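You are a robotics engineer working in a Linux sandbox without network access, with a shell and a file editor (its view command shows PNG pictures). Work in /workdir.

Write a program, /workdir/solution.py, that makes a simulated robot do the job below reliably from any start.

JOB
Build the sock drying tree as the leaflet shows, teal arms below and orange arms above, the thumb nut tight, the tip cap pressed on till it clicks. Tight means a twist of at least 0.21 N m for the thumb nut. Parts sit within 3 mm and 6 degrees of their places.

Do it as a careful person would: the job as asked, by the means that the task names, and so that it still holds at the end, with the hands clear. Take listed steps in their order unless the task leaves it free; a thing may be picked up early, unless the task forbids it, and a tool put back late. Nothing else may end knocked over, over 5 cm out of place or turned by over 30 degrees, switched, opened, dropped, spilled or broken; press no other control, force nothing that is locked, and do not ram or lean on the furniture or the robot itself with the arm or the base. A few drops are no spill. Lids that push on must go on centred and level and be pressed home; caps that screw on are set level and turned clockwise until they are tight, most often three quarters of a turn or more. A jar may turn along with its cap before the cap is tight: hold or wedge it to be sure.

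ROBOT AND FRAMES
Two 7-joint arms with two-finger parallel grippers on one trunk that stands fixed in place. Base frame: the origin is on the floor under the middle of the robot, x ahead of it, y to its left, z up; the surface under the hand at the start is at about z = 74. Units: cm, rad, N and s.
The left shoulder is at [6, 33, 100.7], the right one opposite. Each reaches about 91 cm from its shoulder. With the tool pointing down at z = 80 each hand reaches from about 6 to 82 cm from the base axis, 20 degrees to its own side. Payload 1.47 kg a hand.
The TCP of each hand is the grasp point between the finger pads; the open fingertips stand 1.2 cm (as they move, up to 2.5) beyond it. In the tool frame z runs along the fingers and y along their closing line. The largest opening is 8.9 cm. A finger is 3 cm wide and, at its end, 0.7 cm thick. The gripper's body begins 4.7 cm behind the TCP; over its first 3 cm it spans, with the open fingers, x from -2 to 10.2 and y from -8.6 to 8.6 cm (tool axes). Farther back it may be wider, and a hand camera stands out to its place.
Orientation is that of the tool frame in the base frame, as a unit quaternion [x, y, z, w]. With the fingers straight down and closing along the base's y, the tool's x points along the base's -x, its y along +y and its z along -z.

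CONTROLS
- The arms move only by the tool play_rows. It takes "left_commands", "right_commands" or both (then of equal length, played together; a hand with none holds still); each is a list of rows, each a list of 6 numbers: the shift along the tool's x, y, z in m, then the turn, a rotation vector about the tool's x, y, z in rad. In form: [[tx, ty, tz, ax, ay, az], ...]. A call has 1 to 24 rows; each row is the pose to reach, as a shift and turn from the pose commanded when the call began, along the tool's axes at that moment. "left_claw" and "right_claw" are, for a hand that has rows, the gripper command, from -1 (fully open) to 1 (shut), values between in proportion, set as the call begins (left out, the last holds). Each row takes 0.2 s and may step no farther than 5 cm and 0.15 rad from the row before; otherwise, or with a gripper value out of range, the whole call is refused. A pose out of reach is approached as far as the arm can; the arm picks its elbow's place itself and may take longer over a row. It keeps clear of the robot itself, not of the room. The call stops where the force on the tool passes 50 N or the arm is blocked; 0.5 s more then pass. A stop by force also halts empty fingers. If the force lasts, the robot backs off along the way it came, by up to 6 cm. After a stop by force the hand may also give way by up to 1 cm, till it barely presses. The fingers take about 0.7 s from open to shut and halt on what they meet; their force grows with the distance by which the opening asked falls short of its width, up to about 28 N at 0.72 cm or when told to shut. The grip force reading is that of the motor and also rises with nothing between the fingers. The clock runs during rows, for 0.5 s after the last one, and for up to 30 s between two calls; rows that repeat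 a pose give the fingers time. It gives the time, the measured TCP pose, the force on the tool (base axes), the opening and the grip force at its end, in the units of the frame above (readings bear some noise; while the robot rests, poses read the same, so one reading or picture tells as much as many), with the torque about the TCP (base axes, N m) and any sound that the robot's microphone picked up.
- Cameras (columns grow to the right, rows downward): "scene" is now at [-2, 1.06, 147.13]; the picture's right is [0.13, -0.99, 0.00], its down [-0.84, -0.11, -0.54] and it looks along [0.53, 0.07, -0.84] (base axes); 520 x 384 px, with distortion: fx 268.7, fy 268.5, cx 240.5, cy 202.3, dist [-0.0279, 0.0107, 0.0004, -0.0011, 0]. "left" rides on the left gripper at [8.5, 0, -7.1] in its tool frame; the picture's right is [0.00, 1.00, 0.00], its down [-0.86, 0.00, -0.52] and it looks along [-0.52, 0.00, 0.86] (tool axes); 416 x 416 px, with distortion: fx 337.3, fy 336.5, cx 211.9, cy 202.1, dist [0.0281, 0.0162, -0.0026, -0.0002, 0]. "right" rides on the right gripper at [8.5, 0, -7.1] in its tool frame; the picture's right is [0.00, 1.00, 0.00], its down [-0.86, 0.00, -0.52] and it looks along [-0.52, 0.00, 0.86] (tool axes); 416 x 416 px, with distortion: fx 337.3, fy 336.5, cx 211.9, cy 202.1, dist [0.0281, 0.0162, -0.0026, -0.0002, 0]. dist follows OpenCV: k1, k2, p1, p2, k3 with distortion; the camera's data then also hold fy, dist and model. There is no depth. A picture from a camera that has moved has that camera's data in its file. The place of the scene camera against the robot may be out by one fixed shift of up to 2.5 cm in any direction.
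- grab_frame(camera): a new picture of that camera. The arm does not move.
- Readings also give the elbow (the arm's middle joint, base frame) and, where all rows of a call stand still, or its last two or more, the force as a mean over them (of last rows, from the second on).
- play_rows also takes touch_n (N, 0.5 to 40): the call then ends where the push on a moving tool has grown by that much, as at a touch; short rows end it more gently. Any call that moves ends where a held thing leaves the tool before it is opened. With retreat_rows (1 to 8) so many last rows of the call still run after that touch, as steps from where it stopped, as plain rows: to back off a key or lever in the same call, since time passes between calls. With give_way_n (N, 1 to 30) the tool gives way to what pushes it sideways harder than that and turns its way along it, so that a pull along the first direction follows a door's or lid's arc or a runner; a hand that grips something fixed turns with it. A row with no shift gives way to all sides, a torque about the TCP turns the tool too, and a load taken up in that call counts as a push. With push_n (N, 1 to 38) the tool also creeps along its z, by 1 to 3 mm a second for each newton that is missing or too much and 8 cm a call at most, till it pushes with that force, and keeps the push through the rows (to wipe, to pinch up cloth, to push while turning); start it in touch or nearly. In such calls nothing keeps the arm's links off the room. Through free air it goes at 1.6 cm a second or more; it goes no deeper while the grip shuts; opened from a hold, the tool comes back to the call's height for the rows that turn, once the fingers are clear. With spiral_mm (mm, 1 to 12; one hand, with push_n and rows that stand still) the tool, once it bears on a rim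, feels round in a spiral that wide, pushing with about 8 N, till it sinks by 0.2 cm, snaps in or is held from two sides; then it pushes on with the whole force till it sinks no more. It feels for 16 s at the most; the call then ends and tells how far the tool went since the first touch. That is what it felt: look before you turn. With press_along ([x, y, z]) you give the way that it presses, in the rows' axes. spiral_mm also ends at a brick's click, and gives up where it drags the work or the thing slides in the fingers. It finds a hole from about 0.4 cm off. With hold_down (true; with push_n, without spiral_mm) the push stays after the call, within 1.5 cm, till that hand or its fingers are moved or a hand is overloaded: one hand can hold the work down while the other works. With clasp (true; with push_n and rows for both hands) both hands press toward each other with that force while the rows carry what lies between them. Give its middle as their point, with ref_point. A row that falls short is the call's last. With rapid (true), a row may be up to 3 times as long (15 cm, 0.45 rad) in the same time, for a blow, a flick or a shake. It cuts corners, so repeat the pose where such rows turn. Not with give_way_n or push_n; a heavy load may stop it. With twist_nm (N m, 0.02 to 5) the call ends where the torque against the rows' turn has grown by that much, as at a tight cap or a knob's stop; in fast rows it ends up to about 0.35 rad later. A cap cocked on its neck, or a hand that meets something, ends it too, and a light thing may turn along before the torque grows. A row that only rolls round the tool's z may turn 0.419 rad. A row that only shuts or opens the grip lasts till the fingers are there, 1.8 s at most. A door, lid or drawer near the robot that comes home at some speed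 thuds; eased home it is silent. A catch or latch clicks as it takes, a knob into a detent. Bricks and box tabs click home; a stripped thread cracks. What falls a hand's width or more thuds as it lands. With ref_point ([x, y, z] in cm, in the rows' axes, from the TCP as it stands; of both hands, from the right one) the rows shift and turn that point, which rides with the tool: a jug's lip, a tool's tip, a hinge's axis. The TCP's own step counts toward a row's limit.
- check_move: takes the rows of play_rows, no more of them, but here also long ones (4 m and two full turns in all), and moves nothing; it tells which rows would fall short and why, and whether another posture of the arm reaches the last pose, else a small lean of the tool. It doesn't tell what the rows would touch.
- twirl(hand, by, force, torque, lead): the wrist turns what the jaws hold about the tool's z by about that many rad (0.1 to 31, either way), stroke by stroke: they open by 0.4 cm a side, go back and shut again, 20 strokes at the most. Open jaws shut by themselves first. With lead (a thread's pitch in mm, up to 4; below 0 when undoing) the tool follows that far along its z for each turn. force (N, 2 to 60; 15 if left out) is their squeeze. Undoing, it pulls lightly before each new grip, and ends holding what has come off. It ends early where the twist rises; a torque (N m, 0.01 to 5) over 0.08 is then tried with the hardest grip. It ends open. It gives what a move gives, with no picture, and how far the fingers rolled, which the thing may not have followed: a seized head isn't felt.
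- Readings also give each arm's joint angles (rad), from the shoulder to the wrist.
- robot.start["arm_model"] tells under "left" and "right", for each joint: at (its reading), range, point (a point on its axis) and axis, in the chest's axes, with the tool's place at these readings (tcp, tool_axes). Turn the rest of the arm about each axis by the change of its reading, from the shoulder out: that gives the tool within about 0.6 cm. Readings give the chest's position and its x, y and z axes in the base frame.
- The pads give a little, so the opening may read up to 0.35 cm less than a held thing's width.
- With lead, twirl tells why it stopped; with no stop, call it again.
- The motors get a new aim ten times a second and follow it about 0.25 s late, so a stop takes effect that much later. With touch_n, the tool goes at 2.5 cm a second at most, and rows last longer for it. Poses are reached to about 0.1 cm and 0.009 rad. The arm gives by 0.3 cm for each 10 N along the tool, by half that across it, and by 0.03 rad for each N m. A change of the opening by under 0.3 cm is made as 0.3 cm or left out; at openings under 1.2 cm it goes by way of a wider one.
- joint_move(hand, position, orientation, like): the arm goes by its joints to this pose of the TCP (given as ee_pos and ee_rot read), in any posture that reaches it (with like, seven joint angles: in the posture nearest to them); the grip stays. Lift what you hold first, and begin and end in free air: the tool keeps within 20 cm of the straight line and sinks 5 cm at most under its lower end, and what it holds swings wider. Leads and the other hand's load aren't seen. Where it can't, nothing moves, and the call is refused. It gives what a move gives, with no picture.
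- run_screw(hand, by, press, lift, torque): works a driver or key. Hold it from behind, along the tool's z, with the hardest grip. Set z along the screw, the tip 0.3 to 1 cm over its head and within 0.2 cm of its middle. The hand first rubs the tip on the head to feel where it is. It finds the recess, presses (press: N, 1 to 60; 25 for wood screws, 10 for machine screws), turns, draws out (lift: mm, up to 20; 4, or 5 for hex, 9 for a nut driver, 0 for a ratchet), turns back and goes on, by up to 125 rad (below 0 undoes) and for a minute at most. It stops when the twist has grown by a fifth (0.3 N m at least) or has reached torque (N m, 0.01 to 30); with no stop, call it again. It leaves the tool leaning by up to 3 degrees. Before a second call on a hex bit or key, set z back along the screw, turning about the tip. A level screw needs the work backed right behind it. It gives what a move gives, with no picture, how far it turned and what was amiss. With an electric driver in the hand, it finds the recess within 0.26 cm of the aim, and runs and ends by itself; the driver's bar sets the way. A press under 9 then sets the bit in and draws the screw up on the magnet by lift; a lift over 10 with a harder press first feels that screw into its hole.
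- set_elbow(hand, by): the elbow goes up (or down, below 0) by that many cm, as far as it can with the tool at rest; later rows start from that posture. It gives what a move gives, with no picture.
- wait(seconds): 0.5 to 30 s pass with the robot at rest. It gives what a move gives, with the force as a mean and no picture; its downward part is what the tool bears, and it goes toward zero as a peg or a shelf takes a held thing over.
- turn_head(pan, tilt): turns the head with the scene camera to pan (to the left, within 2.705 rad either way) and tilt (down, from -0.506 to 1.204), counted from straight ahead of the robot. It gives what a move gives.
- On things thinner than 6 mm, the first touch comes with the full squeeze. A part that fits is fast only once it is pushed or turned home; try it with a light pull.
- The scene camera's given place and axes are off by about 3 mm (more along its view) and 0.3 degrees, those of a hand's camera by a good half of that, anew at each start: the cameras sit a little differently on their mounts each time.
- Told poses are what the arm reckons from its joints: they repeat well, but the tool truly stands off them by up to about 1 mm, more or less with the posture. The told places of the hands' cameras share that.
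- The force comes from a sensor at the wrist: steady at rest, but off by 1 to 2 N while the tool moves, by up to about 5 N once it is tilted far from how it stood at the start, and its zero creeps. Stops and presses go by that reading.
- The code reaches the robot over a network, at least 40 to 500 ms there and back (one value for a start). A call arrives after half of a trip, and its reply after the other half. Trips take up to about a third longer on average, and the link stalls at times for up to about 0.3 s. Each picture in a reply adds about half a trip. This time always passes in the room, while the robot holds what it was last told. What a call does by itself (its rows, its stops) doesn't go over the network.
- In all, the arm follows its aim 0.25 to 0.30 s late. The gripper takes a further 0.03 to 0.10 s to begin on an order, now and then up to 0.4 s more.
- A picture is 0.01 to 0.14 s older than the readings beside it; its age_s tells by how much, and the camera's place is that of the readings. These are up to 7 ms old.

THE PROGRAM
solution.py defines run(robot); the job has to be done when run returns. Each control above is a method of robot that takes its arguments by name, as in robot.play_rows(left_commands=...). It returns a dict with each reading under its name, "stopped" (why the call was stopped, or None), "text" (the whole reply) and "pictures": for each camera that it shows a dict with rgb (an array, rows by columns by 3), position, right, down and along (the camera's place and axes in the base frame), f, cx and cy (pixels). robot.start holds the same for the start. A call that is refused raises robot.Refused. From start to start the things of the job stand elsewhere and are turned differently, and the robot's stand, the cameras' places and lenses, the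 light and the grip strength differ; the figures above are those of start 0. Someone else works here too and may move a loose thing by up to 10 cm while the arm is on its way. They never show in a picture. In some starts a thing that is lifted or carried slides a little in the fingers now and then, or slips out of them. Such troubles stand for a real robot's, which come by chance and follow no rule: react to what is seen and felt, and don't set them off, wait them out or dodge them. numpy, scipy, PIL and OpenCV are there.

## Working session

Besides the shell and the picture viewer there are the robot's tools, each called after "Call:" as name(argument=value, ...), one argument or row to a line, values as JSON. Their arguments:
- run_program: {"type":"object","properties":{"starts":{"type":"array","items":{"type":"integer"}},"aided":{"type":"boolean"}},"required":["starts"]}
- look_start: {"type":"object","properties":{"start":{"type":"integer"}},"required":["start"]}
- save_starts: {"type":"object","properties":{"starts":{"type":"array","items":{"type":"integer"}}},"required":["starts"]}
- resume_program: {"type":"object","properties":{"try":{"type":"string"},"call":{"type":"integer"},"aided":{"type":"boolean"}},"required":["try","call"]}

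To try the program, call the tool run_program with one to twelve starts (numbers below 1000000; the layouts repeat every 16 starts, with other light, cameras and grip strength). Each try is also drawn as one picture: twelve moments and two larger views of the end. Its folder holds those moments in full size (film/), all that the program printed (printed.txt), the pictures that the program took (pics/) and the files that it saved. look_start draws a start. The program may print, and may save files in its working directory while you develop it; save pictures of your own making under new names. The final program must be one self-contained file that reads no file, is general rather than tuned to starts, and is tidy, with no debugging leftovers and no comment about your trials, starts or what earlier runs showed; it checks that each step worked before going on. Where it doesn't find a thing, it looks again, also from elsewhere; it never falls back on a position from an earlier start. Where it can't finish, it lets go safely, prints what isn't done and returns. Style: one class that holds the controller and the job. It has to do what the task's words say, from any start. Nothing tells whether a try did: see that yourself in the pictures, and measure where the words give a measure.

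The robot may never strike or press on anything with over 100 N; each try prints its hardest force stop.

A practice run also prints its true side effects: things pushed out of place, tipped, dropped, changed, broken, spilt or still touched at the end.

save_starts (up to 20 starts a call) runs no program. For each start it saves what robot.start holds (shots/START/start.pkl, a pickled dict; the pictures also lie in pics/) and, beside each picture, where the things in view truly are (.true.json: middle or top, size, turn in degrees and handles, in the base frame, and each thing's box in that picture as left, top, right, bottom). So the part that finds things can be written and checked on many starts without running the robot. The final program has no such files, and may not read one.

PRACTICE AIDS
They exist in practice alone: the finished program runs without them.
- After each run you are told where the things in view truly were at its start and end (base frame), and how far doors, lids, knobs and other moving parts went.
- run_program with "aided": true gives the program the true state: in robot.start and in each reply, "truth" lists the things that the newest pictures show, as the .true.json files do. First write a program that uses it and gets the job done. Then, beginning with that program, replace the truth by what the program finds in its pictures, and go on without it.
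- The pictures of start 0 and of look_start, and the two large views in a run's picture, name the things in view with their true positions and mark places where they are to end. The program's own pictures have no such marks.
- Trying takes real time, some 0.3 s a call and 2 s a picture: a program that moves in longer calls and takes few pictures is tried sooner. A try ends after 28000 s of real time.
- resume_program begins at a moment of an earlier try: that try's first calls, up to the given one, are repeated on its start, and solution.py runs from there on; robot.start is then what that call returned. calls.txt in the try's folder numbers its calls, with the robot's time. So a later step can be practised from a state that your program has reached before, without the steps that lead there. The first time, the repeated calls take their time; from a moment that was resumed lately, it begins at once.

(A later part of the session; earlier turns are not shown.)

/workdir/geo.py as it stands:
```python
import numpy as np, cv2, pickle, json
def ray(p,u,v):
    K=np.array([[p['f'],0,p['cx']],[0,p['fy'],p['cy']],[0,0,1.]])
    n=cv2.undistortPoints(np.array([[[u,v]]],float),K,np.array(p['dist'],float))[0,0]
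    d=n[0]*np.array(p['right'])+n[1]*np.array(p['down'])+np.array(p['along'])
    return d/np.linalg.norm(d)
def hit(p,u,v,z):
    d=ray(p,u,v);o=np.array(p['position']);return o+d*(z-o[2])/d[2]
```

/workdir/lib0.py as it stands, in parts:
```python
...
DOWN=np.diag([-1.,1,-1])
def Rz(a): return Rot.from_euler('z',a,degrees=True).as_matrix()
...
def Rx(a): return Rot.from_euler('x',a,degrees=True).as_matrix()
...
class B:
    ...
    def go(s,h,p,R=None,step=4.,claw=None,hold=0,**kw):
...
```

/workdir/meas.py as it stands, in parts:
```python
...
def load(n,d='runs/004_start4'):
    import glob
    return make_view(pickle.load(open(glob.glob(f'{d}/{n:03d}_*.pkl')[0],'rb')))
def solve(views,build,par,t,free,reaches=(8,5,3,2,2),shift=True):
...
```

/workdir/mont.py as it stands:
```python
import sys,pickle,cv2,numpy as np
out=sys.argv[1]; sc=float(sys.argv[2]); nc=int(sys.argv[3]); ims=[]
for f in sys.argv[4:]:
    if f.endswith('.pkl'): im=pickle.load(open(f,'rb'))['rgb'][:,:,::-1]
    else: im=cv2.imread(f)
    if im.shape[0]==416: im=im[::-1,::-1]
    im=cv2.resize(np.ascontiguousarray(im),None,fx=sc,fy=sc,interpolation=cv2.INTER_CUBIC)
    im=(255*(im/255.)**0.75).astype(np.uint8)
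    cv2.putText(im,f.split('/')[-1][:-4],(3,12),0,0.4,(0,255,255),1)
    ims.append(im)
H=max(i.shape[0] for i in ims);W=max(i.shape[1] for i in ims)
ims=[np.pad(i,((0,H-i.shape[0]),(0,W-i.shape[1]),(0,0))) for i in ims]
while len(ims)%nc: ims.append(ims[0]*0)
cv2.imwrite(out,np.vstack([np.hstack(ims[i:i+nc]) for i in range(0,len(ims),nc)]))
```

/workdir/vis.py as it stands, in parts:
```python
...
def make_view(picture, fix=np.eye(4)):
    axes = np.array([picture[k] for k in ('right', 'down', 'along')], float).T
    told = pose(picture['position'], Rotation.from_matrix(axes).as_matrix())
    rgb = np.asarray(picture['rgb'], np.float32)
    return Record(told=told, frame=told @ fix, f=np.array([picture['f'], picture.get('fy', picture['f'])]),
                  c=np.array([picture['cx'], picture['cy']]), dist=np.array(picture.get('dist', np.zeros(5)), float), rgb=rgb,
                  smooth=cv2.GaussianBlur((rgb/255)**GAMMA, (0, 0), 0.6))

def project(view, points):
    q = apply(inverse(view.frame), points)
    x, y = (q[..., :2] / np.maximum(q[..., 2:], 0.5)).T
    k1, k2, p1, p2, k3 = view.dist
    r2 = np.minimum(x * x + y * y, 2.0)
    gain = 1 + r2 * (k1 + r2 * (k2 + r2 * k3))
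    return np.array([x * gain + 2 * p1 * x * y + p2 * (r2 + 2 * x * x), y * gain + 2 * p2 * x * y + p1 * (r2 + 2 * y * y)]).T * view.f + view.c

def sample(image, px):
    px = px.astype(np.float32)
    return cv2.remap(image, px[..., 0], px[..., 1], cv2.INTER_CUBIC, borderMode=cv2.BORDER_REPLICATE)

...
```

```bash
cd /workdir && grep -v "^left_\|^right\|^chest\|^head" runs/005_start4/printed.txt | head -34 | cut -c1-220; python3 mont.py v/a.png 1.1 4 runs/005_start4/0*.pkl; cat runs/005_start4/pics/*true.json 2>/dev/null | head -c 600
```

```text
go 1.6 err [ 0.02 -0.02 -0.05] rot [0.002 0.    0.   ] F [0.0, 0.1, -0.5] T [0.0, 0.01, 0.0] None
wait 3.5 err [ 0.01  0.01 -0.05] rot [0. 0. 0.] F [-0.3, 0.0, 0.0] T [0.0, -0.04, 0.0] None
['left_mean force', 'right_mean force'] 9, 2.131, -0.361, 1.349, -2.433]
wait 6.5 err [ 0.01  0.01 -0.05] rot [0. 0. 0.] F [-0.1, 0.1, 0.0] T [-0.01, -0.02, 0.01] None
[0.02, 0, 0] 7.7 err [-0.01  0.01 -0.05] rot [0. 0. 0.] F [-0.2, 0.2, -0.1] T [-0.02, -0.02, 0.01] None
[0.02, 0, 0] 8.9 err [-0.03  0.01 -0.05] rot [0. 0. 0.] F [-0.2, 0.2, 0.0] T [-0.03, -0.03, 0.0] None
[0.02, 0, 0] 10.0 err [ 0.07  0.01 -0.03] rot [0.    0.    0.002] F [-0.1, 0.2, -0.2] T [-0.04, -0.02, 0.0] None
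[0.05, 0, 0] 11.2 err [-0.    0.   -0.04] rot [0. 0. 0.] F [0.0, 0.2, -0.1] T [-0.03, 0.0, 0.01] None
[0.05, 0, 0] 12.4 err [ 0.06  0.   -0.02] rot [0. 0. 0.] F [0.0, 0.5, 0.0] T [-0.08, -0.01, 0.01] None
[-0.05, 0, 0] 13.6 err [-0.    0.   -0.07] rot [0. 0. 0.] F [0.1, 0.6, -0.1] T [-0.09, 0.01, 0.0] None
[-0.05, 0, 0] 14.8 err [ 0.06  0.01 -0.06] rot [0. 0. 0.] F [0.3, 0.5, -0.1] T [-0.07, 0.04, 0.0] None
[-0.05, 0, 0] 16.0 err [-0.    0.   -0.07] rot [0. 0. 0.] F [0.0, 0.5, 0.1] T [-0.08, -0.01, 0.0] None
[-0.05, 0, 0] 17.1 err [ 0.06  0.   -0.05] rot [0. 0. 0.] F [0.0, 0.5, 0.1] T [-0.08, 0.0, 0.0] None
[0, 0.05, 0] 18.4 err [ 0.06 -0.05 -0.05] rot [0. 0. 0.] F [0.0, 0.6, 0.2] T [-0.09, 0.0, 0.0] None
[0, 0.05, 0] 19.5 err [ 0.05  0.01 -0.06] rot [0.    0.    0.002] F [0.1, 0.5, 0.2] T [-0.07, 0.01, 0.01] None
[0, 0.05, 0] 20.7 err [ 0.05 -0.05 -0.05] rot [0. 0. 0.] F [0.1, 0.5, 0.2] T [-0.07, 0.02, 0.01] None
[0, -0.05, 0] 21.9 err [ 0.05 -0.   -0.05] rot [0. 0. 0.] F [0.1, 0.5, 0.2] T [-0.08, 0.01, 0.01] None
[0, -0.05, 0] 23.1 err [ 0.08 -0.07 -0.03] rot [0. 0. 0.] F [0.1, 0.3, 0.3] T [-0.05, 0.01, 0.01] None
[0, -0.05, 0] 24.2 err [ 0.07 -0.01 -0.05] rot [0. 0. 0.] F [0.1, 0.4, 0.3] T [-0.05, 0.01, 0.01] None
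[0, 0, -0.05] 25.4 err [ 0.08 -0.01  0.01] rot [0. 0. 0.] F [0.0, 0.4, 0.2] T [-0.06, 0.0, 0.0] None
[0, 0, -0.05] 26.6 err [ 0.08 -0.01  0.06] rot [0. 0. 0.] F [0.1, 0.4, 0.2] T [-0.06, 0.01, 0.0] None
[0, 0, -0.05] 27.8 err [ 0.05 -0.01 -0.02] rot [0. 0. 0.] F [0.2, 0.5, 0.1] T [-0.07, 0.03, 0.01] None
down 29.8 err [0.   0.01 0.01] rot [-0.002  0.     0.002] F [0.1, 0.6, 0.2] T [-0.09, 0.01, 0.0] None
0.0 15.9
STOP stopped in row 7 (left hand): the force on the tool changed by as much as was asked; the commanded pose now lies on the row's line, as far along as the tool got 1.630766690854331
touch 32.1 err [0. 0. 0.] rot [0. 0. 0.] F [0.2, 0.7, 0.3] T [-0.1, 0.04, 0.0] stopped in row 7 (left hand): the force on the tool changed by as much as was asked; the commanded pose now lies on the row's line, as far al
t: 32.1
left joints allow a turn about the tool's z of: [0.524, -6.283]
stopped in row 7 (left hand): the force on the tool changed by as much as was asked; the commanded pose now lies on the row's line, as far along as the tool got
wait 34.1 err [ 0.02 -0.01  0.  ] rot [0. 0. 0.] F [0.3, 0.6, 0.2] T [-0.09, 0.04, 0.0] None
0 35.7 err [ 0.02 -0.01  0.  ] rot [0. 0. 0.] F [0.3, 0.6, 0.2] T [-0.09, 0.04, 0.0] None
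[38.57, 9.99, 77.63]
0 37.3 err [ 0.02 -0.01  0.  ] rot [0. 0. 0.] F [0.2, 0.6, 0.2] T [-0.1, 0.03, 0.0] None
[38.57, 9.99, 77.63]
```

View /workdir/v/a.png

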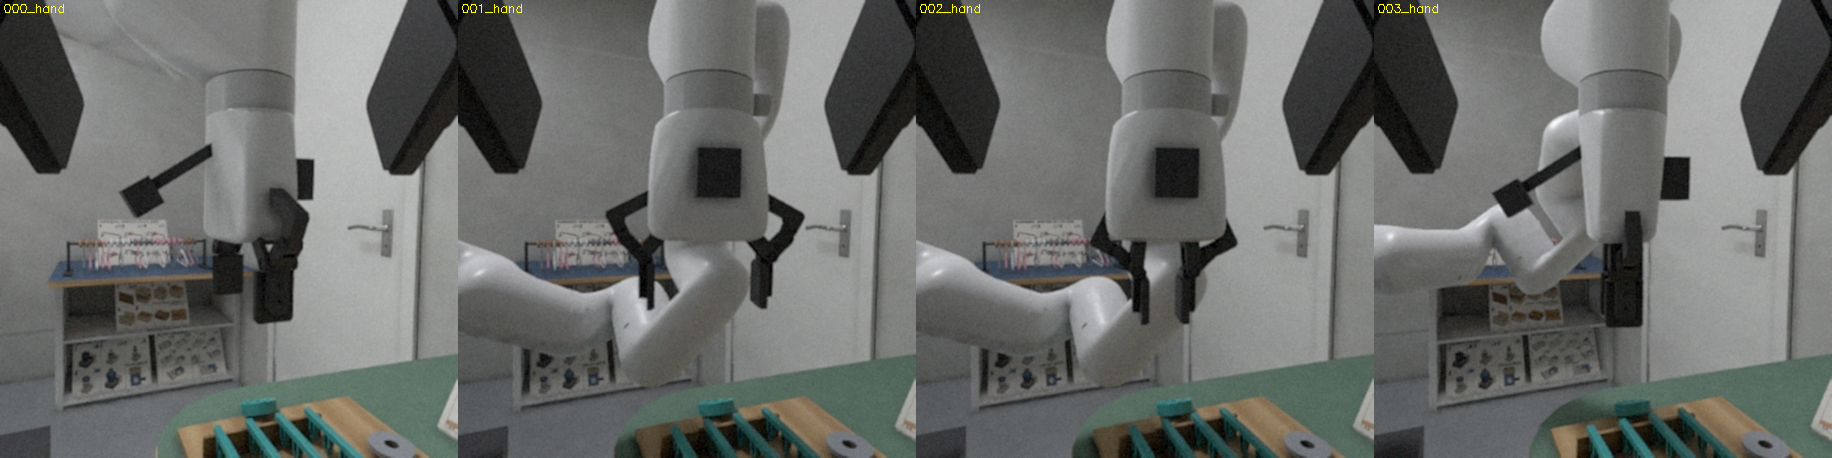

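```bash
cd /workdir
cat lib0.py > solution.py; cat >> solution.py <<'E'
def run(robot):
    b=B(robot); np.set_printoptions(suppress=True,precision=3,linewidth=200)
    def rep(h='left'):
        l=b.last; Rm=Rot.from_quat(l[h+'_ee_rot']).as_matrix()
        print(b.P[h],l[h+'_ee_pos'],Rot.from_matrix(b.R[h]@R0.T).as_rotvec()*1000,(Rot.from_matrix(Rm@R0.T).as_rotvec()*1000).round(0),l['left_joint angles'])
    R0=Rz(-30)@DOWN
    b.go('left',[40,12,90],R0); rep()
    for d in [[.03,0,0]]*9+[[-.03,0,0]]*5+[[0,0,.03]]*8:
        b.go('left',b.P['left']+d); rep()
    for i in range(7):
        b.go('left',b.P['left'],Rz(.17)@b.R['left']); rep()
    for i in range(6):
        b.go('left',b.P['left'],Rx(.17)@b.R['left']); rep()
    for i in range(8):
        b.go('left',[40+i*.03,12,92],R0); b.go('left',[40+i*.03,12,90],R0); rep()
    print('done')
E
```

```text
(no output)
```

Call:
run_program(
  starts=[4],
)

```text
start 4: the program ran to its end; ended at 62 s after 52 calls; force stops 0; side effects: none; picture: runs/006_start4/film.png
truly, at the start (base frame, cm): long spacer middle [66.2, -7.1, 77.7], turned -31.0 degrees; teal hub middle [47.1, 37.5, 75.9], turned -82.0 degrees; teal clip arm middle [37.3, 23.3, 77.5], turned 90.0 degrees; teal clip arm middle [41.8, 23.3, 77.5], turned 90.0 degrees; teal clip arm middle [46.3, 23.3, 77.5], turned 90.0 degrees; teal clip arm middle [50.8, 23.3, 77.5], turned 90.0 degrees; lock disc middle [59.3, 22.7, 76.3], turned -90.0 degrees; short spacer middle [66.9, 0.4, 76.5], turned -127.0 degrees; orange hub middle [55.8, -36.2, 76.0], turned -149.0 degrees; orange clip arm middle [37.3, -25.3, 77.5], turned -90.0 degrees; orange clip arm middle [41.8, -25.3, 77.5], turned -90.0 degrees; orange clip arm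 middle [46.3, -25.3, 77.5], turned -90.0 degrees; orange clip arm middle [50.8, -25.3, 77.5], turned -90.0 degrees; lock disc middle [59.3, -26.3, 76.3], turned -90.0 degrees; thumb nut middle [35.2, -3.5, 75.9], turned -6.0 degrees; yellow tip cap middle [35.0, 5.0, 76.2], turned 171.0 degrees
truly, at the end (base frame, cm): long spacer middle [66.2, -7.1, 77.7], turned -31.0 degrees; teal hub middle [47.1, 37.5, 75.9], turned -82.0 degrees; teal clip arm middle [37.3, 23.3, 77.5], turned 90.0 degrees; teal clip arm middle [41.8, 23.3, 77.5], turned 90.0 degrees; teal clip arm middle [46.3, 23.3, 77.5], turned 90.0 degrees; teal clip arm middle [50.8, 23.3, 77.5], turned 90.0 degrees; lock disc middle [59.3, 22.7, 76.3], turned -90.0 degrees; short spacer middle [66.9, 0.4, 76.5], turned -127.0 degrees; orange hub middle [55.8, -36.2, 76.0], turned -149.0 degrees; orange clip arm middle [37.3, -25.3, 77.5], turned -90.0 degrees; orange clip arm middle [41.8, -25.3, 77.5], turned -90.0 degrees; orange clip arm middle [46.3, -25.3, 77.5], turned -90.0 degrees; orange clip arm middle [50.8, -25.3, 77.5], turned -90.0 degrees; lock disc middle [59.3, -26.3, 76.3], turned -90.0 degrees; thumb nut middle [35.2, -3.5, 75.9], turned -6.0 degrees; yellow tip cap middle [35.0, 5.0, 76.2], turned 171.0 degrees
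5.934] [-3. -5.  8.] [0.878, -0.157, -0.319, 2.4, -0.065, 0.887, -3.054]
[40.12 12.   90.24] [40.14, 12.0, 90.27] [0.    0.    8.901] [-3. -5.  8.] [0.878, -0.157, -0.319, 2.4, -0.065, 0.887, -3.054]
[40.12 12.   90.24] [40.14, 12.0, 90.27] [ 0.     0.    11.868] [-3. -5.  8.] [0.878, -0.157, -0.319, 2.4, -0.065, 0.887, -3.054]
[40.12 12.   90.24] [40.15, 12.0, 90.27] [ 0.     0.    14.835] [-3.  3. 18.] [0.876, -0.152, -0.321, 2.393, -0.056, 0.895, -3.054]
[40.12 12.   90.24] [40.15, 11.99, 90.27] [ 0.     0.    17.802] [-3.  3. 18.] [0.876, -0.152, -0.321, 2.393, -0.056, 0.895, -3.054]
[40.12 12.   90.24] [40.15, 12.0, 90.27] [ 0.     0.    20.769] [-3.  3. 18.] [0.876, -0.152, -0.321, 2.393, -0.056, 0.895, -3.054]
[40.12 12.   90.24] [40.15, 11.99, 90.27] [ 2.967 -0.031 20.769] [-3.  3. 18.] [0.876, -0.152, -0.321, 2.393, -0.056, 0.895, -3.054]
[40.12 12.   90.24] [40.13, 11.97, 90.27] [ 5.934 -0.062 20.769] [ 5. -3. 18.] [0.876, -0.152, -0.316, 2.395, -0.07, 0.894, -3.039]
[40.12 12.   90.24] [40.14, 11.98, 90.27] [ 8.901 -0.092 20.769] [ 5. -3. 18.] [0.876, -0.152, -0.316, 2.395, -0.07, 0.894, -3.039]
[40.12 12.   90.24] [40.14, 11.98, 90.27] [11.868 -0.123 20.769] [ 5. -3. 18.] [0.876, -0.152, -0.316, 2.395, -0.07, 0.894, -3.039]
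[40.12 12.   90.24] [40.14, 11.97, 90.27] [14.835 -0.154 20.769] [15. -4. 18.] [0.878, -0.148, -0.312, 2.389, -0.077, 0.899, -3.032]
[40.12 12.   90.24] [40.14, 11.97, 90.27] [17.802 -0.185 20.769] [15. -4. 18.] [0.878, -0.148, -0.312, 2.389, -0.077, 0.899, -3.032]
[40. 12. 90.] [40.03, 12.06, 90.0] [ 0. -0. -0.] [-1. -2. -0.] [0.874, -0.154, -0.316, 2.405, -0.063, 0.881, -3.063]
[40.03 12.   90.  ] [40.1, 11.99, 89.96] [ 0.  0. -0.] [-1. -2. -0.] [0.946, -0.154, -0.386, 2.402, -0.075, 0.881, -3.053]
[40.06 12.   90.  ] [40.08, 11.98, 89.94] [ 0.  0. -0.] [-1. -2. -0.] [0.941, -0.152, -0.382, 2.402, -0.075, 0.881, -3.054]
[40.09 12.   90.  ] [40.15, 12.03, 89.96] [ 0.  0. -0.] [-1. -2. -0.] [0.935, -0.15, -0.379, 2.4, -0.073, 0.881, -3.056]
[40.12 12.   90.  ] [40.2, 11.96, 90.06] [ 0.  0. -0.] [-1. -2. -0.] [0.932, -0.15, -0.374, 2.398, -0.072, 0.883, -3.058]
[40.15 12.   90.  ] [40.26, 11.98, 89.97] [ 0.  0. -0.] [-1. -2. -0.] [0.927, -0.147, -0.37, 2.396, -0.07, 0.881, -3.06]
[40.18 12.   90.  ] [40.3, 11.97, 90.03] [ 0.  0. -0.] [-1. -2. -0.] [0.922, -0.148, -0.367, 2.395, -0.07, 0.883, -3.061]
[40.21 12.   90.  ] [40.31, 12.03, 90.0] [ 0.  0. -0.] [-1. -2. -0.] [0.918, -0.147, -0.361, 2.396, -0.068, 0.883, -3.063]
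done
```

```bash
cd /workdir && cat runs/006_start4/printed.txt | tr -s ' ' | cut -c1-100
```

```text
[40. 12. 90.] [40.05, 12.01, 90.0] [0. 0. 0.] [-1. -4. -2.] [0.805, -0.15, -0.248, 2.405, -0.049, 0.
[40.03 12. 90. ] [40.03, 12.02, 89.98] [0. 0. 0.] [-3. -3. -0.] [0.881, -0.154, -0.321, 2.407, -0.06
[40.06 12. 90. ] [40.03, 12.02, 89.97] [0. 0. 0.] [-3. -3. -0.] [0.88, -0.154, -0.321, 2.407, -0.063
[40.09 12. 90. ] [40.14, 12.0, 90.0] [0. 0. 0.] [-3. -3. -0.] [0.88, -0.152, -0.321, 2.403, -0.063, 
[40.12 12. 90. ] [40.13, 12.0, 89.99] [0. 0. 0.] [-3. -3. -0.] [0.88, -0.152, -0.321, 2.405, -0.063,
[40.15 12. 90. ] [40.24, 12.01, 89.99] [0. 0. 0.] [-3. -3. -0.] [0.878, -0.148, -0.323, 2.402, -0.06
[40.18 12. 90. ] [40.23, 12.03, 89.98] [0. 0. 0.] [-3. -3. -0.] [0.878, -0.148, -0.323, 2.402, -0.06
[40.21 12. 90. ] [40.23, 12.02, 89.98] [0. 0. 0.] [-3. -3. -0.] [0.878, -0.148, -0.323, 2.402, -0.06
[40.24 12. 90. ] [40.34, 12.03, 89.98] [0. 0. 0.] [-3. -3. -0.] [0.878, -0.147, -0.325, 2.398, -0.06
[40.27 12. 90. ] [40.33, 12.03, 89.96] [0. 0. 0.] [-3. -3. -0.] [0.878, -0.147, -0.323, 2.398, -0.06
[40.24 12. 90. ] [40.33, 12.03, 89.96] [0. 0. 0.] [-3. -3. -0.] [0.878, -0.147, -0.323, 2.398, -0.06
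[40.21 12. 90. ] [40.23, 11.99, 89.97] [0. 0. 0.] [-3. -3. -0.] [0.878, -0.148, -0.323, 2.402, -0.06
[40.18 12. 90. ] [40.24, 11.99, 89.98] [0. 0. 0.] [-3. -3. -0.] [0.878, -0.148, -0.323, 2.402, -0.06
[40.15 12. 90. ] [40.24, 11.99, 89.98] [0. 0. 0.] [-3. -3. -0.] [0.878, -0.148, -0.323, 2.402, -0.06
[40.12 12. 90. ] [40.13, 12.0, 89.99] [0. 0. 0.] [-3. -3. -0.] [0.878, -0.152, -0.321, 2.405, -0.063
[40.12 12. 90.03] [40.15, 12.01, 89.99] [0. 0. 0.] [-3. -3. -0.] [0.878, -0.152, -0.321, 2.405, -0.0
[40.12 12. 90.06] [40.15, 12.0, 90.08] [0. 0. 0.] [-3. -3. -0.] [0.878, -0.154, -0.321, 2.403, -0.06
[40.12 12. 90.09] [40.15, 12.01, 90.07] [0. 0. 0.] [-3. -3. -0.] [0.878, -0.154, -0.321, 2.403, -0.0
[40.12 12. 90.12] [40.15, 12.01, 90.07] [0. 0. 0.] [-3. -3. -0.] [0.878, -0.154, -0.321, 2.403, -0.0
[40.12 12. 90.15] [40.15, 12.01, 90.07] [0. 0. 0.] [-3. -3. -0.] [0.878, -0.154, -0.321, 2.403, -0.0
[40.12 12. 90.18] [40.13, 11.99, 90.18] [0. 0. 0.] [-3. -3. -0.] [0.878, -0.155, -0.321, 2.402, -0.0
[40.12 12. 90.21] [40.13, 12.0, 90.17] [0. 0. 0.] [-3. -3. -0.] [0.878, -0.155, -0.321, 2.402, -0.06
[40.12 12. 90.24] [40.13, 12.0, 90.17] [0. 0. 0.] [-3. -3. -0.] [0.878, -0.155, -0.321, 2.402, -0.06
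[40.12 12. 90.24] [40.13, 12.0, 90.17] [0. 0. 2.967] [-3. -3. -0.] [0.878, -0.155, -0.321, 2.402, -0
[40.12 12. 90.24] [40.14, 11.99, 90.28] [0. 0. 5.934] [-3. -5. 8.] [0.878, -0.157, -0.319, 2.4, -0.0
[40.12 12. 90.24] [40.14, 12.0, 90.27] [0. 0. 8.901] [-3. -5. 8.] [0.878, -0.157, -0.319, 2.4, -0.06
[40.12 12. 90.24] [40.14, 12.0, 90.27] [ 0. 0. 11.868] [-3. -5. 8.] [0.878, -0.157, -0.319, 2.4, -0.
[40.12 12. 90.24] [40.15, 12.0, 90.27] [ 0. 0. 14.835] [-3. 3. 18.] [0.876, -0.152, -0.321, 2.393, -
[40.12 12. 90.24] [40.15, 11.99, 90.27] [ 0. 0. 17.802] [-3. 3. 18.] [0.876, -0.152, -0.321, 2.393, 
[40.12 12. 90.24] [40.15, 12.0, 90.27] [ 0. 0. 20.769] [-3. 3. 18.] [0.876, -0.152, -0.321, 2.393, -
[40.12 12. 90.24] [40.15, 11.99, 90.27] [ 2.967 -0.031 20.769] [-3. 3. 18.] [0.876, -0.152, -0.321, 
[40.12 12. 90.24] [40.13, 11.97, 90.27] [ 5.934 -0.062 20.769] [ 5. -3. 18.] [0.876, -0.152, -0.316,
[40.12 12. 90.24] [40.14, 11.98, 90.27] [ 8.901 -0.092 20.769] [ 5. -3. 18.] [0.876, -0.152, -0.316,
[40.12 12. 90.24] [40.14, 11.98, 90.27] [11.868 -0.123 20.769] [ 5. -3. 18.] [0.876, -0.152, -0.316,
[40.12 12. 90.24] [40.14, 11.97, 90.27] [14.835 -0.154 20.769] [15. -4. 18.] [0.878, -0.148, -0.312,
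[40.12 12. 90.24] [40.14, 11.97, 90.27] [17.802 -0.185 20.769] [15. -4. 18.] [0.878, -0.148, -0.312,
[40. 12. 90.] [40.03, 12.06, 90.0] [ 0. -0. -0.] [-1. -2. -0.] [0.874, -0.154, -0.316, 2.405, -0.063
[40.03 12. 90. ] [40.1, 11.99, 89.96] [ 0. 0. -0.] [-1. -2. -0.] [0.946, -0.154, -0.386, 2.402, -0.0
[40.06 12. 90. ] [40.08, 11.98, 89.94] [ 0. 0. -0.] [-1. -2. -0.] [0.941, -0.152, -0.382, 2.402, -0.
[40.09 12. 90. ] [40.15, 12.03, 89.96] [ 0. 0. -0.] [-1. -2. -0.] [0.935, -0.15, -0.379, 2.4, -0.073
[40.12 12. 90. ] [40.2, 11.96, 90.06] [ 0. 0. -0.] [-1. -2. -0.] [0.932, -0.15, -0.374, 2.398, -0.07
[40.15 12. 90. ] [40.26, 11.98, 89.97] [ 0. 0. -0.] [-1. -2. -0.] [0.927, -0.147, -0.37, 2.396, -0.0
[40.18 12. 90. ] [40.3, 11.97, 90.03] [ 0. 0. -0.] [-1. -2. -0.] [0.922, -0.148, -0.367, 2.395, -0.0
[40.21 12. 90. ] [40.31, 12.03, 90.0] [ 0. 0. -0.] [-1. -2. -0.] [0.918, -0.147, -0.361, 2.396, -0.0
done
```

```bash
cd /workdir
cat > proto_base.py <<'E'
import math, pickle
import numpy as np, cv2
from scipy.spatial.transform import Rotation
X, Y, Z = np.eye(3)
DOWN=np.diag([-1.,1,-1])
def pose(position=(0, 0, 0), rotation=None):
    t = np.eye(4); t[:3, 3] = position
    if rotation is not None: t[:3, :3] = rotation
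    return t
def turn(axis, degrees): return cv2.Rodrigues(np.asarray(axis, float) * math.radians(degrees))[0]
def inverse(t): return pose(-t[:3, :3].T @ t[:3, 3], t[:3, :3].T)
def rotvec(r): return Rotation.from_matrix(r).as_rotvec()
def tip(gap): return 1.2+math.sqrt(5.5**2-(gap/2-0.9)**2)-4.204
def split(R):
    q=Rotation.from_matrix(R@DOWN).as_quat(); yaw=2*math.atan2(q[2],q[3])
    return math.degrees(yaw), rotvec(R@DOWN@turn(Z,-math.degrees(yaw)))
class P:
    def __init__(s,robot):
        s.r=robot; s.last=robot.start; s.n=0; s.aim={h:s.meas(h) for h in('left','right')}
        np.set_printoptions(suppress=True,precision=2,linewidth=200)
    def meas(s,h): return pose(s.last[h+'_ee_pos'],Rotation.from_quat(s.last[h+'_ee_rot']).as_matrix())
    def play(s,h,poses,gap=None,**kw):
        for i in range(0,len(poses),24):
            b=inverse(s.aim[h]); rows=[]
            for t in poses[i:i+24]:
                d=b@t; rows.append([*map(float,d[:3,3]/100),*map(float,rotvec(d[:3,:3]))])
            a={h+'_commands':rows}
            if gap is not None: a[h+'_claw']=float(np.clip(1-2*gap/8.89,-1,1))
            s.last=s.r.play_rows(**a,**kw); s.aim[h]=poses[i:i+24][-1]
            e=np.linalg.norm(s.aim[h][:3,3]-s.last[h+'_ee_pos'])
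            if s.last['stopped'] or e>.3 or 'push_n' in kw:
                s.aim[h]=s.meas(h)
                if s.last['stopped']: print('  STOP',s.last['stopped'][:90]); return False
                if 'push_n' not in kw: print('  SHORT',e); return False
        return True
    def go(s,h,p=None,R=None,step=4.,hold=0,**kw):
        a=s.aim[h]; p=a[:3,3] if p is None else np.array(p,float); R=a[:3,:3] if R is None else R
        y0,s0=split(a[:3,:3]); y1,s1=split(R); dy=(y1-y0+180)%360-180
        q7=s.last[h+'_joint angles'][6]; sh=np.array([6,33 if h=='left' else -33])
        az=lambda v: math.atan2(*(v[:2]-sh)[::-1])
        q=q7-math.radians(dy)+az(p)-az(a[:3,3])
        if abs(q)>3.3 and abs(dy)>5: dy+=360*np.sign(q)
        n=max(1,math.ceil(max(np.linalg.norm(p-a[:3,3])/step,(abs(math.radians(dy))+np.linalg.norm(s1-s0))/.13)))
        ps=[pose(a[:3,3]+(p-a[:3,3])*f,Rotation.from_rotvec(s0+(s1-s0)*f).as_matrix()@turn(Z,y0+dy*f)@DOWN) for f in np.arange(1,n+1)/n]
        return s.play(h,ps+[ps[-1]]*hold,**kw)
    def rel(s,h,d,**kw): return s.go(h,s.aim[h][:3,3]+d,**kw)
    def grip(s,h,gap):
        s.play(h,[s.aim[h]]*4,gap=gap); s.rep(h,f'grip {gap}')
    def rep(s,h,tag):
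        l=s.last; print(tag,l['t'],l[h+'_ee_pos'],'F',l[h+'_contact_force'],'T',l[h+'_wrist_torque'],'gap',l[h+'_finger_gap'],l[h+'_finger_force'],[x for x in l['text'].split('\n') if not x.startswith(('left_','right_','chest','head','t:','left joints','right joints','stopped'))])
    def truth(s,name):
        for t in s.last.get('truth',[]):
            if name in t['name']: print('   truth',t['name'],t['centre'],t['yaw'],t['tilt'])
    def snap(s,h,name):
        r=s.r.grab_frame(camera=h); p=dict(r['pictures'][h]); p['truth']=r.get('truth'); s.last['truth']=r.get('truth') or []
        if h!='scene': p['tool']=s.meas(h); p['gap']=s.last[h+'_finger_gap']; p['hand']=h
        pickle.dump(p,open(f'{s.n:03d}_{name}.pkl','wb')); s.n+=1
    def pick(s,h,p,R,w,name,H=108):
        p=np.array(p,float)
        s.go(h,[*s.aim[h][:2,3],max(H,s.aim[h][2,3])]); s.go(h,[*(p-R[:,2]*8)[:2],H],R,gap=min(8.89,w+1.8))
        s.go(h,p-R[:,2]*8); s.go(h,p-R[:,2]*3); s.go(h,p,step=.6,touch_n=6); s.grip(h,0); s.rel(h,[0,0,8]); s.snap(h,name); s.go(h,[*p[:2],H])
E
cat proto_base.py > solution.py; cat >> solution.py <<'E'
def run(robot):
    b=P(robot); S=np.array([49.85,-1.85,0])
    b.go('left',[35,35,108],DOWN)
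    h='right'
    b.pick(h,[66.2,-7.1,81.5],DOWN,2.8,'spacer')
    b.go(h,S+[0,0,108]); b.rep(h,'over'); b.go(h,S+[0,0,96],step=.6,touch_n=4); b.rep(h,'down')
    if b.last['stopped']:
        b.play(h,[b.aim[h]]*2,push_n=5,spiral_mm=4); b.rep(h,'spiral')
        b.go(h,[*b.aim[h][:2,3],96],step=.6,touch_n=6); b.rep(h,'down')
    for d in (.1,.1,-.3,-.1,.2):
        b.rel(h,[d,0,0],hold=2); b.rep(h,f'x {d}')
    b.grip(h,5); b.go(h,S+[0,0,108]); b.snap(h,'after'); b.truth('long'); b.truth('foot'); b.go(h,[35,-35,108])
    h='left'
    Rh=turn(X,-24.5)@turn(Z,6.5); R=Rh@turn(Z,90)@DOWN
    b.pick(h,np.array([47.15,37.5,75.87])+Rh[:,2]*(tip(5.8)-.5),R,5.8,'hub')
    b.go(h,S+[0,0,104],DOWN); b.snap(h,'hubover'); b.truth('teal hub')
    b.go(h,S+[0,0,95.8],step=.6,touch_n=4); b.rep(h,'down')
    for k in range(2):
      if b.last['stopped']:
        b.snap(h,'hubstop'); b.truth('teal hub')
        b.play(h,[b.aim[h]]*2,push_n=5,spiral_mm=4); b.rep(h,'spiral')
        b.go(h,[*b.aim[h][:2,3],95.8],step=.6,touch_n=6); b.rep(h,'down')
    b.snap(h,'hubon'); b.truth('teal hub')
    for d in (.1,.1,.1,-.4,-.1,-.1,.3):
        b.rel(h,[d,0,0],hold=2); b.rep(h,f'x {d}')
    b.grip(h,8); b.go(h,S+[0,0,108]); b.snap(h,'after'); b.truth('teal hub'); b.truth('foot')
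    b.snap('scene','scene')
E
sed -i 's/^def run(robot):/def run(robot):/' solution.py
```

```text
(no output)
```

Call:
run_program(
  starts=[4],
  aided=true,
)

```text
start 4: the program ran to its end; ended at 110 s after 50 calls; force stops 0; side effects: none; picture: runs/007_start4/film.png
truly, at the start (base frame, cm): long spacer middle [66.2, -7.1, 77.7], turned -31.0 degrees; teal hub middle [47.1, 37.5, 75.9], turned -82.0 degrees; teal clip arm middle [37.3, 23.3, 77.5], turned 90.0 degrees; teal clip arm middle [41.8, 23.3, 77.5], turned 90.0 degrees; teal clip arm middle [46.3, 23.3, 77.5], turned 90.0 degrees; teal clip arm middle [50.8, 23.3, 77.5], turned 90.0 degrees; lock disc middle [59.3, 22.7, 76.3], turned -90.0 degrees; short spacer middle [66.9, 0.4, 76.5], turned -127.0 degrees; orange hub middle [55.8, -36.2, 76.0], turned -149.0 degrees; orange clip arm middle [37.3, -25.3, 77.5], turned -90.0 degrees; orange clip arm middle [41.8, -25.3, 77.5], turned -90.0 degrees; orange clip arm middle [46.3, -25.3, 77.5], turned -90.0 degrees; orange clip arm middle [50.8, -25.3, 77.5], turned -90.0 degrees; lock disc middle [59.3, -26.3, 76.3], turned -90.0 degrees; thumb nut middle [35.2, -3.5, 75.9], turned -6.0 degrees; yellow tip cap middle [35.0, 5.0, 76.2], turned 171.0 degrees
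truly, at the end (base frame, cm): long spacer middle [49.9, -1.8, 81.9], turned -32.0 degrees; teal hub middle [47.1, 37.5, 75.9], turned -82.0 degrees; teal clip arm middle [37.3, 23.3, 77.5], turned 90.0 degrees; teal clip arm middle [41.8, 23.3, 77.5], turned 90.0 degrees; teal clip arm middle [46.3, 23.3, 77.5], turned 90.0 degrees; teal clip arm middle [50.8, 23.3, 77.5], turned 90.0 degrees; lock disc middle [59.3, 22.7, 76.3], turned -90.0 degrees; short spacer middle [66.9, 0.4, 76.5], turned -127.0 degrees; orange hub middle [55.8, -36.2, 76.0], turned -149.0 degrees; orange clip arm middle [37.3, -25.3, 77.5], turned -90.0 degrees; orange clip arm middle [41.8, -25.3, 77.5], turned -90.0 degrees; orange clip arm middle [46.3, -25.3, 77.5], turned -90.0 degrees; orange clip arm middle [50.8, -25.3, 77.5], turned -90.0 degrees; lock disc middle [59.3, -26.3, 76.3], turned -90.0 degrees; thumb nut middle [35.2, -3.5, 75.9], turned -6.0 degrees; yellow tip cap middle [35.0, 5.0, 76.2], turned 171.0 degrees
 F [-0.1, 0.2, -0.4] T [-0.02, -0.01, -0.01] gap 2.79 22.2 []
down 26.7 [49.86, -1.82, 95.93] F [-1.1, -0.1, -0.1] T [-0.04, -0.07, 0.0] gap 2.79 22.4 []
x 0.1 28.3 [49.86, -1.82, 95.94] F [-3.2, -0.8, 0.8] T [-0.05, -0.06, 0.0] gap 2.79 22.3 []
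x 0.1 29.9 [49.89, -1.81, 95.93] F [-4.5, -1.3, 1.3] T [-0.07, -0.01, 0.0] gap 2.79 21.9 []
x -0.3 31.4 [49.82, -1.81, 95.9] F [-0.2, -0.1, -0.3] T [0.02, -0.02, 0.0] gap 2.79 21.6 []
x -0.1 33.0 [49.71, -1.82, 95.88] F [0.3, 0.1, -0.6] T [0.0, 0.01, 0.01] gap 2.79 21.9 []
x 0.2 34.6 [49.88, -1.79, 95.96] F [-0.1, -0.1, -0.2] T [-0.05, 0.04, 0.01] gap 2.79 21.6 []
grip 5 36.6 [49.88, -1.8, 95.96] F [0.3, 0.1, 0.1] T [-0.02, 0.04, 0.0] gap 4.99 0.1 ['heard: thud']
   truth long spacer [49.9, -1.8, 81.9] -32.0 0
  SHORT 4.548965116103455
  SHORT 25.198431993249326
  SHORT 29.19375672184152
  SHORT 14.365395842416858
grip 0 54.0 [38.51, 36.82, 107.83] F [0.0, 0.7, 0.5] T [-0.08, -0.01, 0.0] gap 0.0 17.9 []
  SHORT 1.6103105290595348
  SHORT 10.712545206836953
  SHORT 24.95903732117888
   truth teal hub [47.1, 37.5, 75.9] -82.0 24
  STOP stopped in row 23 (left hand): the force on the tool changed by as much as was asked; the 
down 79.3 [49.11, 0.62, 96.93] F [0.0, 2.7, 0.5] T [-0.06, -0.02, 0.0] gap 0.0 17.8 []
   truth teal hub [47.1, 37.5, 75.9] -82.0 24
  STOP stopped in row 2 (left hand): it sank and bears again, or is held from two sides; the comm
spiral 89.7 [48.93, 0.52, 91.15] F [-0.3, 0.9, 1.3] T [-0.1, -0.05, 0.0] gap 0.0 18.0 ['the left tool went since the first touch: [-0.1, -0.06, -5.15]']
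down 92.6 [49.01, 0.53, 95.82] F [-0.3, 1.2, 0.7] T [-0.09, -0.04, -0.01] gap 0.0 18.3 []
   truth teal hub [47.1, 37.5, 75.9] -82.0 24
x 0.1 94.8 [49.07, 0.56, 95.79] F [-0.4, 1.3, 0.4] T [-0.05, 0.01, -0.02] gap 0.0 17.9 []
x 0.1 96.4 [49.16, 0.6, 95.77] F [-0.9, 1.6, 0.2] T [-0.06, 0.02, -0.03] gap 0.0 18.1 []
x 0.1 98.0 [49.27, 0.62, 95.78] F [-0.4, 1.7, 0.7] T [-0.08, -0.03, -0.01] gap 0.0 17.5 []
x -0.4 99.6 [48.88, 0.53, 95.81] F [0.2, 0.4, 0.4] T [-0.04, 0.02, -0.02] gap 0.0 18.2 []
x -0.1 101.2 [48.77, 0.51, 95.8] F [0.1, 0.6, 0.6] T [-0.06, 0.01, -0.01] gap 0.0 18.1 []
x -0.1 102.8 [48.69, 0.53, 95.78] F [0.0, 0.6, 0.4] T [-0.06, 0.0, -0.01] gap 0.0 17.8 []
x 0.3 104.3 [48.99, 0.56, 95.81] F [-0.1, 0.7, 0.4] T [-0.08, -0.03, -0.01] gap 0.0 18.6 []
grip 8 106.7 [48.98, 0.56, 95.8] F [-0.2, 0.7, 0.5] T [-0.08, -0.03, -0.01] gap 7.96 0.0 []
  SHORT 5.2634399398112315
   truth teal hub [47.1, 37.5, 75.9] -82.0 24
```

```bash
cd /workdir && cat runs/007_start4/printed.txt | cut -c1-330 | head -28
```

```text
  SHORT 1.531078051570204
grip 0 14.4 [66.17, -7.16, 81.54] F [-0.1, -0.1, 0.0] T [0.0, -0.01, 0.01] gap 2.79 21.7 []
  SHORT 2.4419049940569013
over 20.9 [49.86, -1.76, 107.98] F [-0.1, 0.2, -0.4] T [-0.02, -0.01, -0.01] gap 2.79 22.2 []
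down 26.7 [49.86, -1.82, 95.93] F [-1.1, -0.1, -0.1] T [-0.04, -0.07, 0.0] gap 2.79 22.4 []
x 0.1 28.3 [49.86, -1.82, 95.94] F [-3.2, -0.8, 0.8] T [-0.05, -0.06, 0.0] gap 2.79 22.3 []
x 0.1 29.9 [49.89, -1.81, 95.93] F [-4.5, -1.3, 1.3] T [-0.07, -0.01, 0.0] gap 2.79 21.9 []
x -0.3 31.4 [49.82, -1.81, 95.9] F [-0.2, -0.1, -0.3] T [0.02, -0.02, 0.0] gap 2.79 21.6 []
x -0.1 33.0 [49.71, -1.82, 95.88] F [0.3, 0.1, -0.6] T [0.0, 0.01, 0.01] gap 2.79 21.9 []
x 0.2 34.6 [49.88, -1.79, 95.96] F [-0.1, -0.1, -0.2] T [-0.05, 0.04, 0.01] gap 2.79 21.6 []
grip 5 36.6 [49.88, -1.8, 95.96] F [0.3, 0.1, 0.1] T [-0.02, 0.04, 0.0] gap 4.99 0.1 ['heard: thud']
   truth long spacer [49.9, -1.8, 81.9] -32.0 0
  SHORT 4.548965116103455
  SHORT 25.198431993249326
  SHORT 29.19375672184152
  SHORT 14.365395842416858
grip 0 54.0 [38.51, 36.82, 107.83] F [0.0, 0.7, 0.5] T [-0.08, -0.01, 0.0] gap 0.0 17.9 []
  SHORT 1.6103105290595348
  SHORT 10.712545206836953
  SHORT 24.95903732117888
   truth teal hub [47.1, 37.5, 75.9] -82.0 24
  STOP stopped in row 23 (left hand): the force on the tool changed by as much as was asked; the 
down 79.3 [49.11, 0.62, 96.93] F [0.0, 2.7, 0.5] T [-0.06, -0.02, 0.0] gap 0.0 17.8 []
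   truth teal hub [47.1, 37.5, 75.9] -82.0 24
  STOP stopped in row 2 (left hand): it sank and bears again, or is held from two sides; the comm
spiral 89.7 [48.93, 0.52, 91.15] F [-0.3, 0.9, 1.3] T [-0.1, -0.05, 0.0] gap 0.0 18.0 ['the left tool went since the first touch: [-0.1, -0.06, -5.15]']
down 92.6 [49.01, 0.53, 95.82] F [-0.3, 1.2, 0.7] T [-0.09, -0.04, -0.01] gap 0.0 18.3 []
   truth teal hub [47.1, 37.5, 75.9] -82.0 24
```

```bash
cd /workdir
python3 - <<'E'
import pickle,cv2,numpy as np,json,sys
sys.path.insert(0,'/workdir')
from vis import *
out=[]
for s in range(16):
    d=pickle.load(open(f'/workdir/shots/{s}/start.pkl','rb'))
    t=json.load(open(f'/workdir/shots/{s}/pics/000_scene.true.json'))['things']
    D=np.array([x['centre'] for x in t if x['name']=='lock disc']).mean(0); S=D-[9.45,0,0]
    v=make_view(d['pictures']['scene'])
    xs=S[0]+np.arange(34,-26,-.25); ys=S[1]+np.arange(55,-55,-.25)
    G=np.stack(np.meshgrid(xs,ys,[74.],indexing='ij'),-1).reshape(-1,3)
    im=sample(v.rgb,project(v,G).reshape(len(xs),len(ys),2))[:,:,::-1].clip(0,255)
    im=(255*(im/255)**.7).astype(np.uint8).copy()
    cv2.line(im,(0,int((34-22.3)*4)),(440,int((34-22.3)*4)),(0,0,255),1); cv2.circle(im,(220,136),34,(0,0,255),1)
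    out.append(im)
cv2.imwrite('/workdir/v/a.png',np.vstack([np.hstack(out[i:i+4]) for i in range(0,16,4)]))
E
```

```text
(no output)
```

View /workdir/v/a.png

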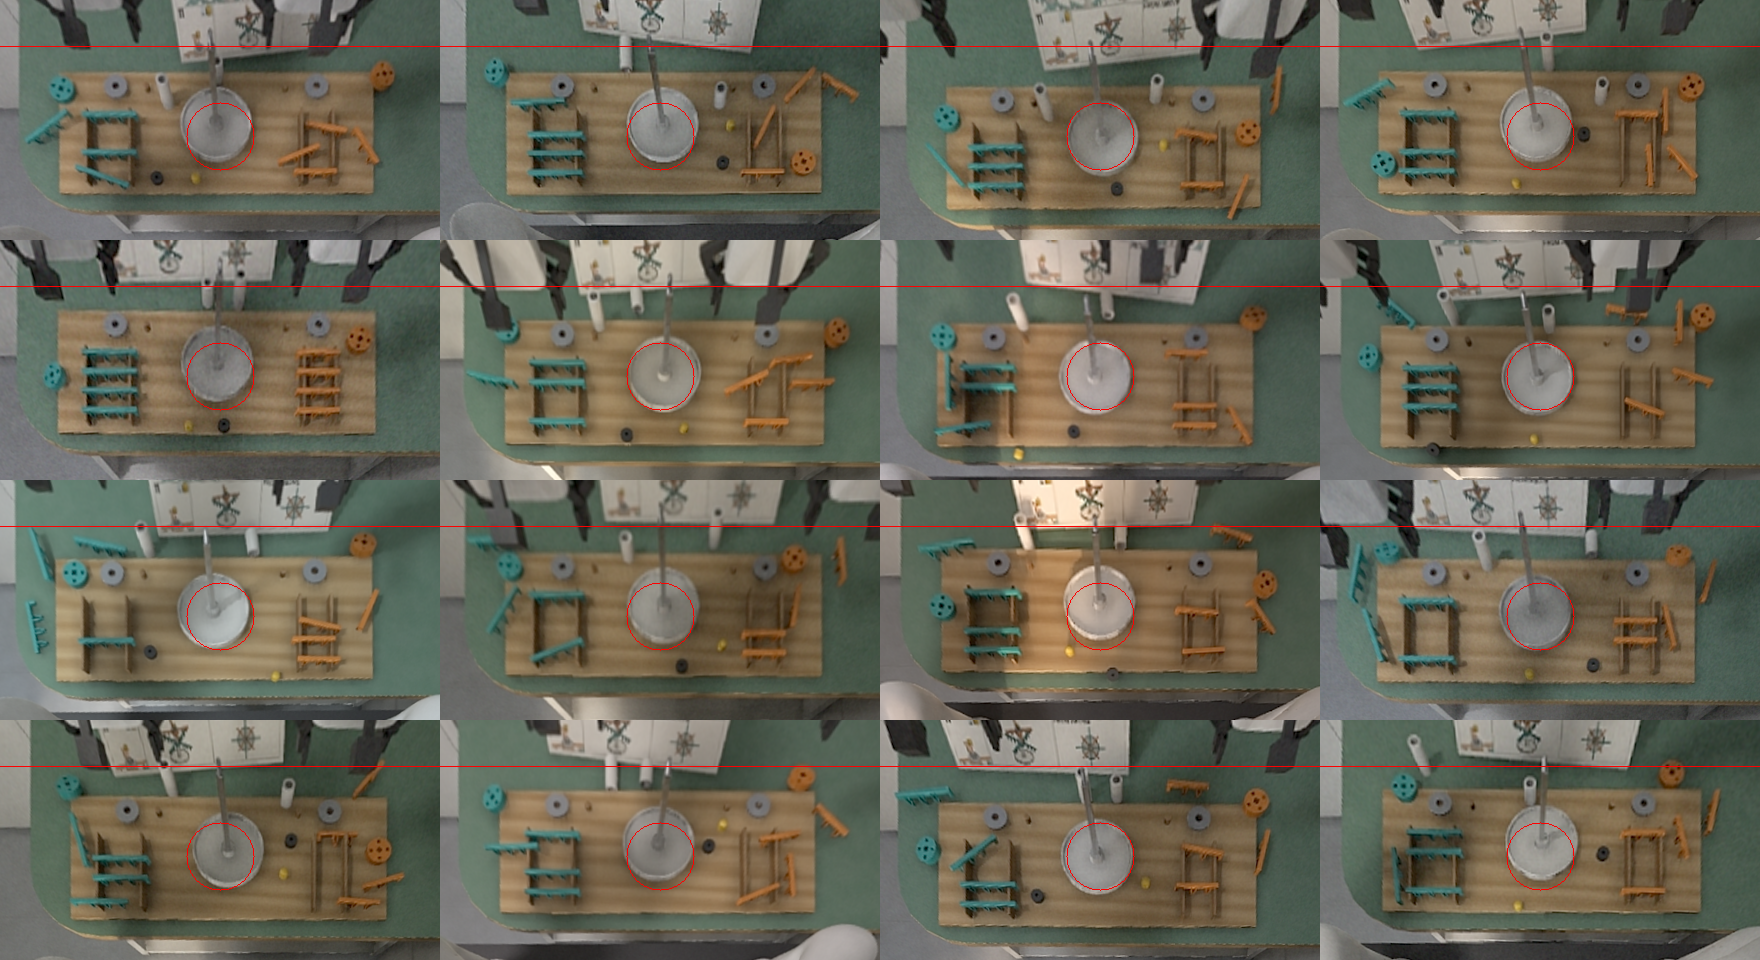

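```bash
cd /workdir && python3 - <<'E'
from geo import *
import glob
def P(d,n): return pickle.load(open(glob.glob(f'runs/{d}/{n:03d}_*.pkl')[0],'rb'))
def tri(obs):
    A=0;b=0
    for p,u,v in obs:
        d=ray(p,415-u,415-v); M=np.eye(3)-np.outer(d,d); A=A+M; b=b+M@p['position']
    return np.linalg.solve(A,b).round(1)
a='003_start4';b='004_start4'
sc=pickle.load(open('shots/4/start.pkl','rb'))['pictures']['scene']
print('TL',tri([(P(a,1),96/1.2,126/1.2),(P(a,2),(506-499)/1.2,122/1.2)]))
p=P(a,7);print('BL',hit(p,415-117/1.2,415-(1383-998)/1.2,74.3))
p=P(a,9);print('BR',hit(p,415-(1386-998)/1.2,415-(1375-998)/1.2,74.3))
print('BR',tri([(P(a,9),(1386-998)/1.2,(1375-998)/1.2),(P(b,3),(1699-1374)/1.1,247/1.1),(P(b,2),(1244-916)/1.1,183/1.1)]))
p=P(b,3); d=ray(p,415-(1707-1374)/1.1,415-12/1.1); o=np.array(p['position']); print('TR',o+d*(-16.6-o[1])/d[1])
p=P(a,1); d=ray(p,415-96/1.2,415-126/1.2); o=np.array(p['position']); print('TL',o+d*(26.5-o[1])/d[1])
p=P(b,7); print('corner',hit(p,415-(1604-1374)/1.1,415-(511-458)/1.1,75.0))
p=P(b,16); print('corner',hit(p,415-321/1.1,415-(529-458)/1.1,75.3))
p=P(b,15); print('near',hit(p,200,415-261/1.1,75.0),'table',hit(p,200,415-333/1.1,73.8))
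p=P(b,11); print('pin',hit(p,415-(1714-1374)/1.1,415-(1156-916)/1.1,76.4))
p=P(b,21); print('pin',hit(p,415-(564-458)/1.1,415-(1149-916)/1.1,76.6))
E
```

```text
TL [88.1 26.8 99.8]
BL [72.11931394 26.40654076 74.3       ]
BR [ 72.59375107 -15.59857361  74.3       ]
BR [ 72.7 -15.8  74. ]
TR [ 91.81967603 -16.6         99.32778487]
TL [ 87.22973829  26.5        100.18536386]
corner [63.54993945 36.9775169  75.        ]
corner [ 63.63044862 -41.05603879  75.3       ]
near [33.83923675 -4.21632423 75.        ] table [29.94176714 -4.23564235 73.8       ]
pin [59.48448489 15.16840941 76.4       ]
pin [ 59.2740233  -18.94235127  76.6       ]
```

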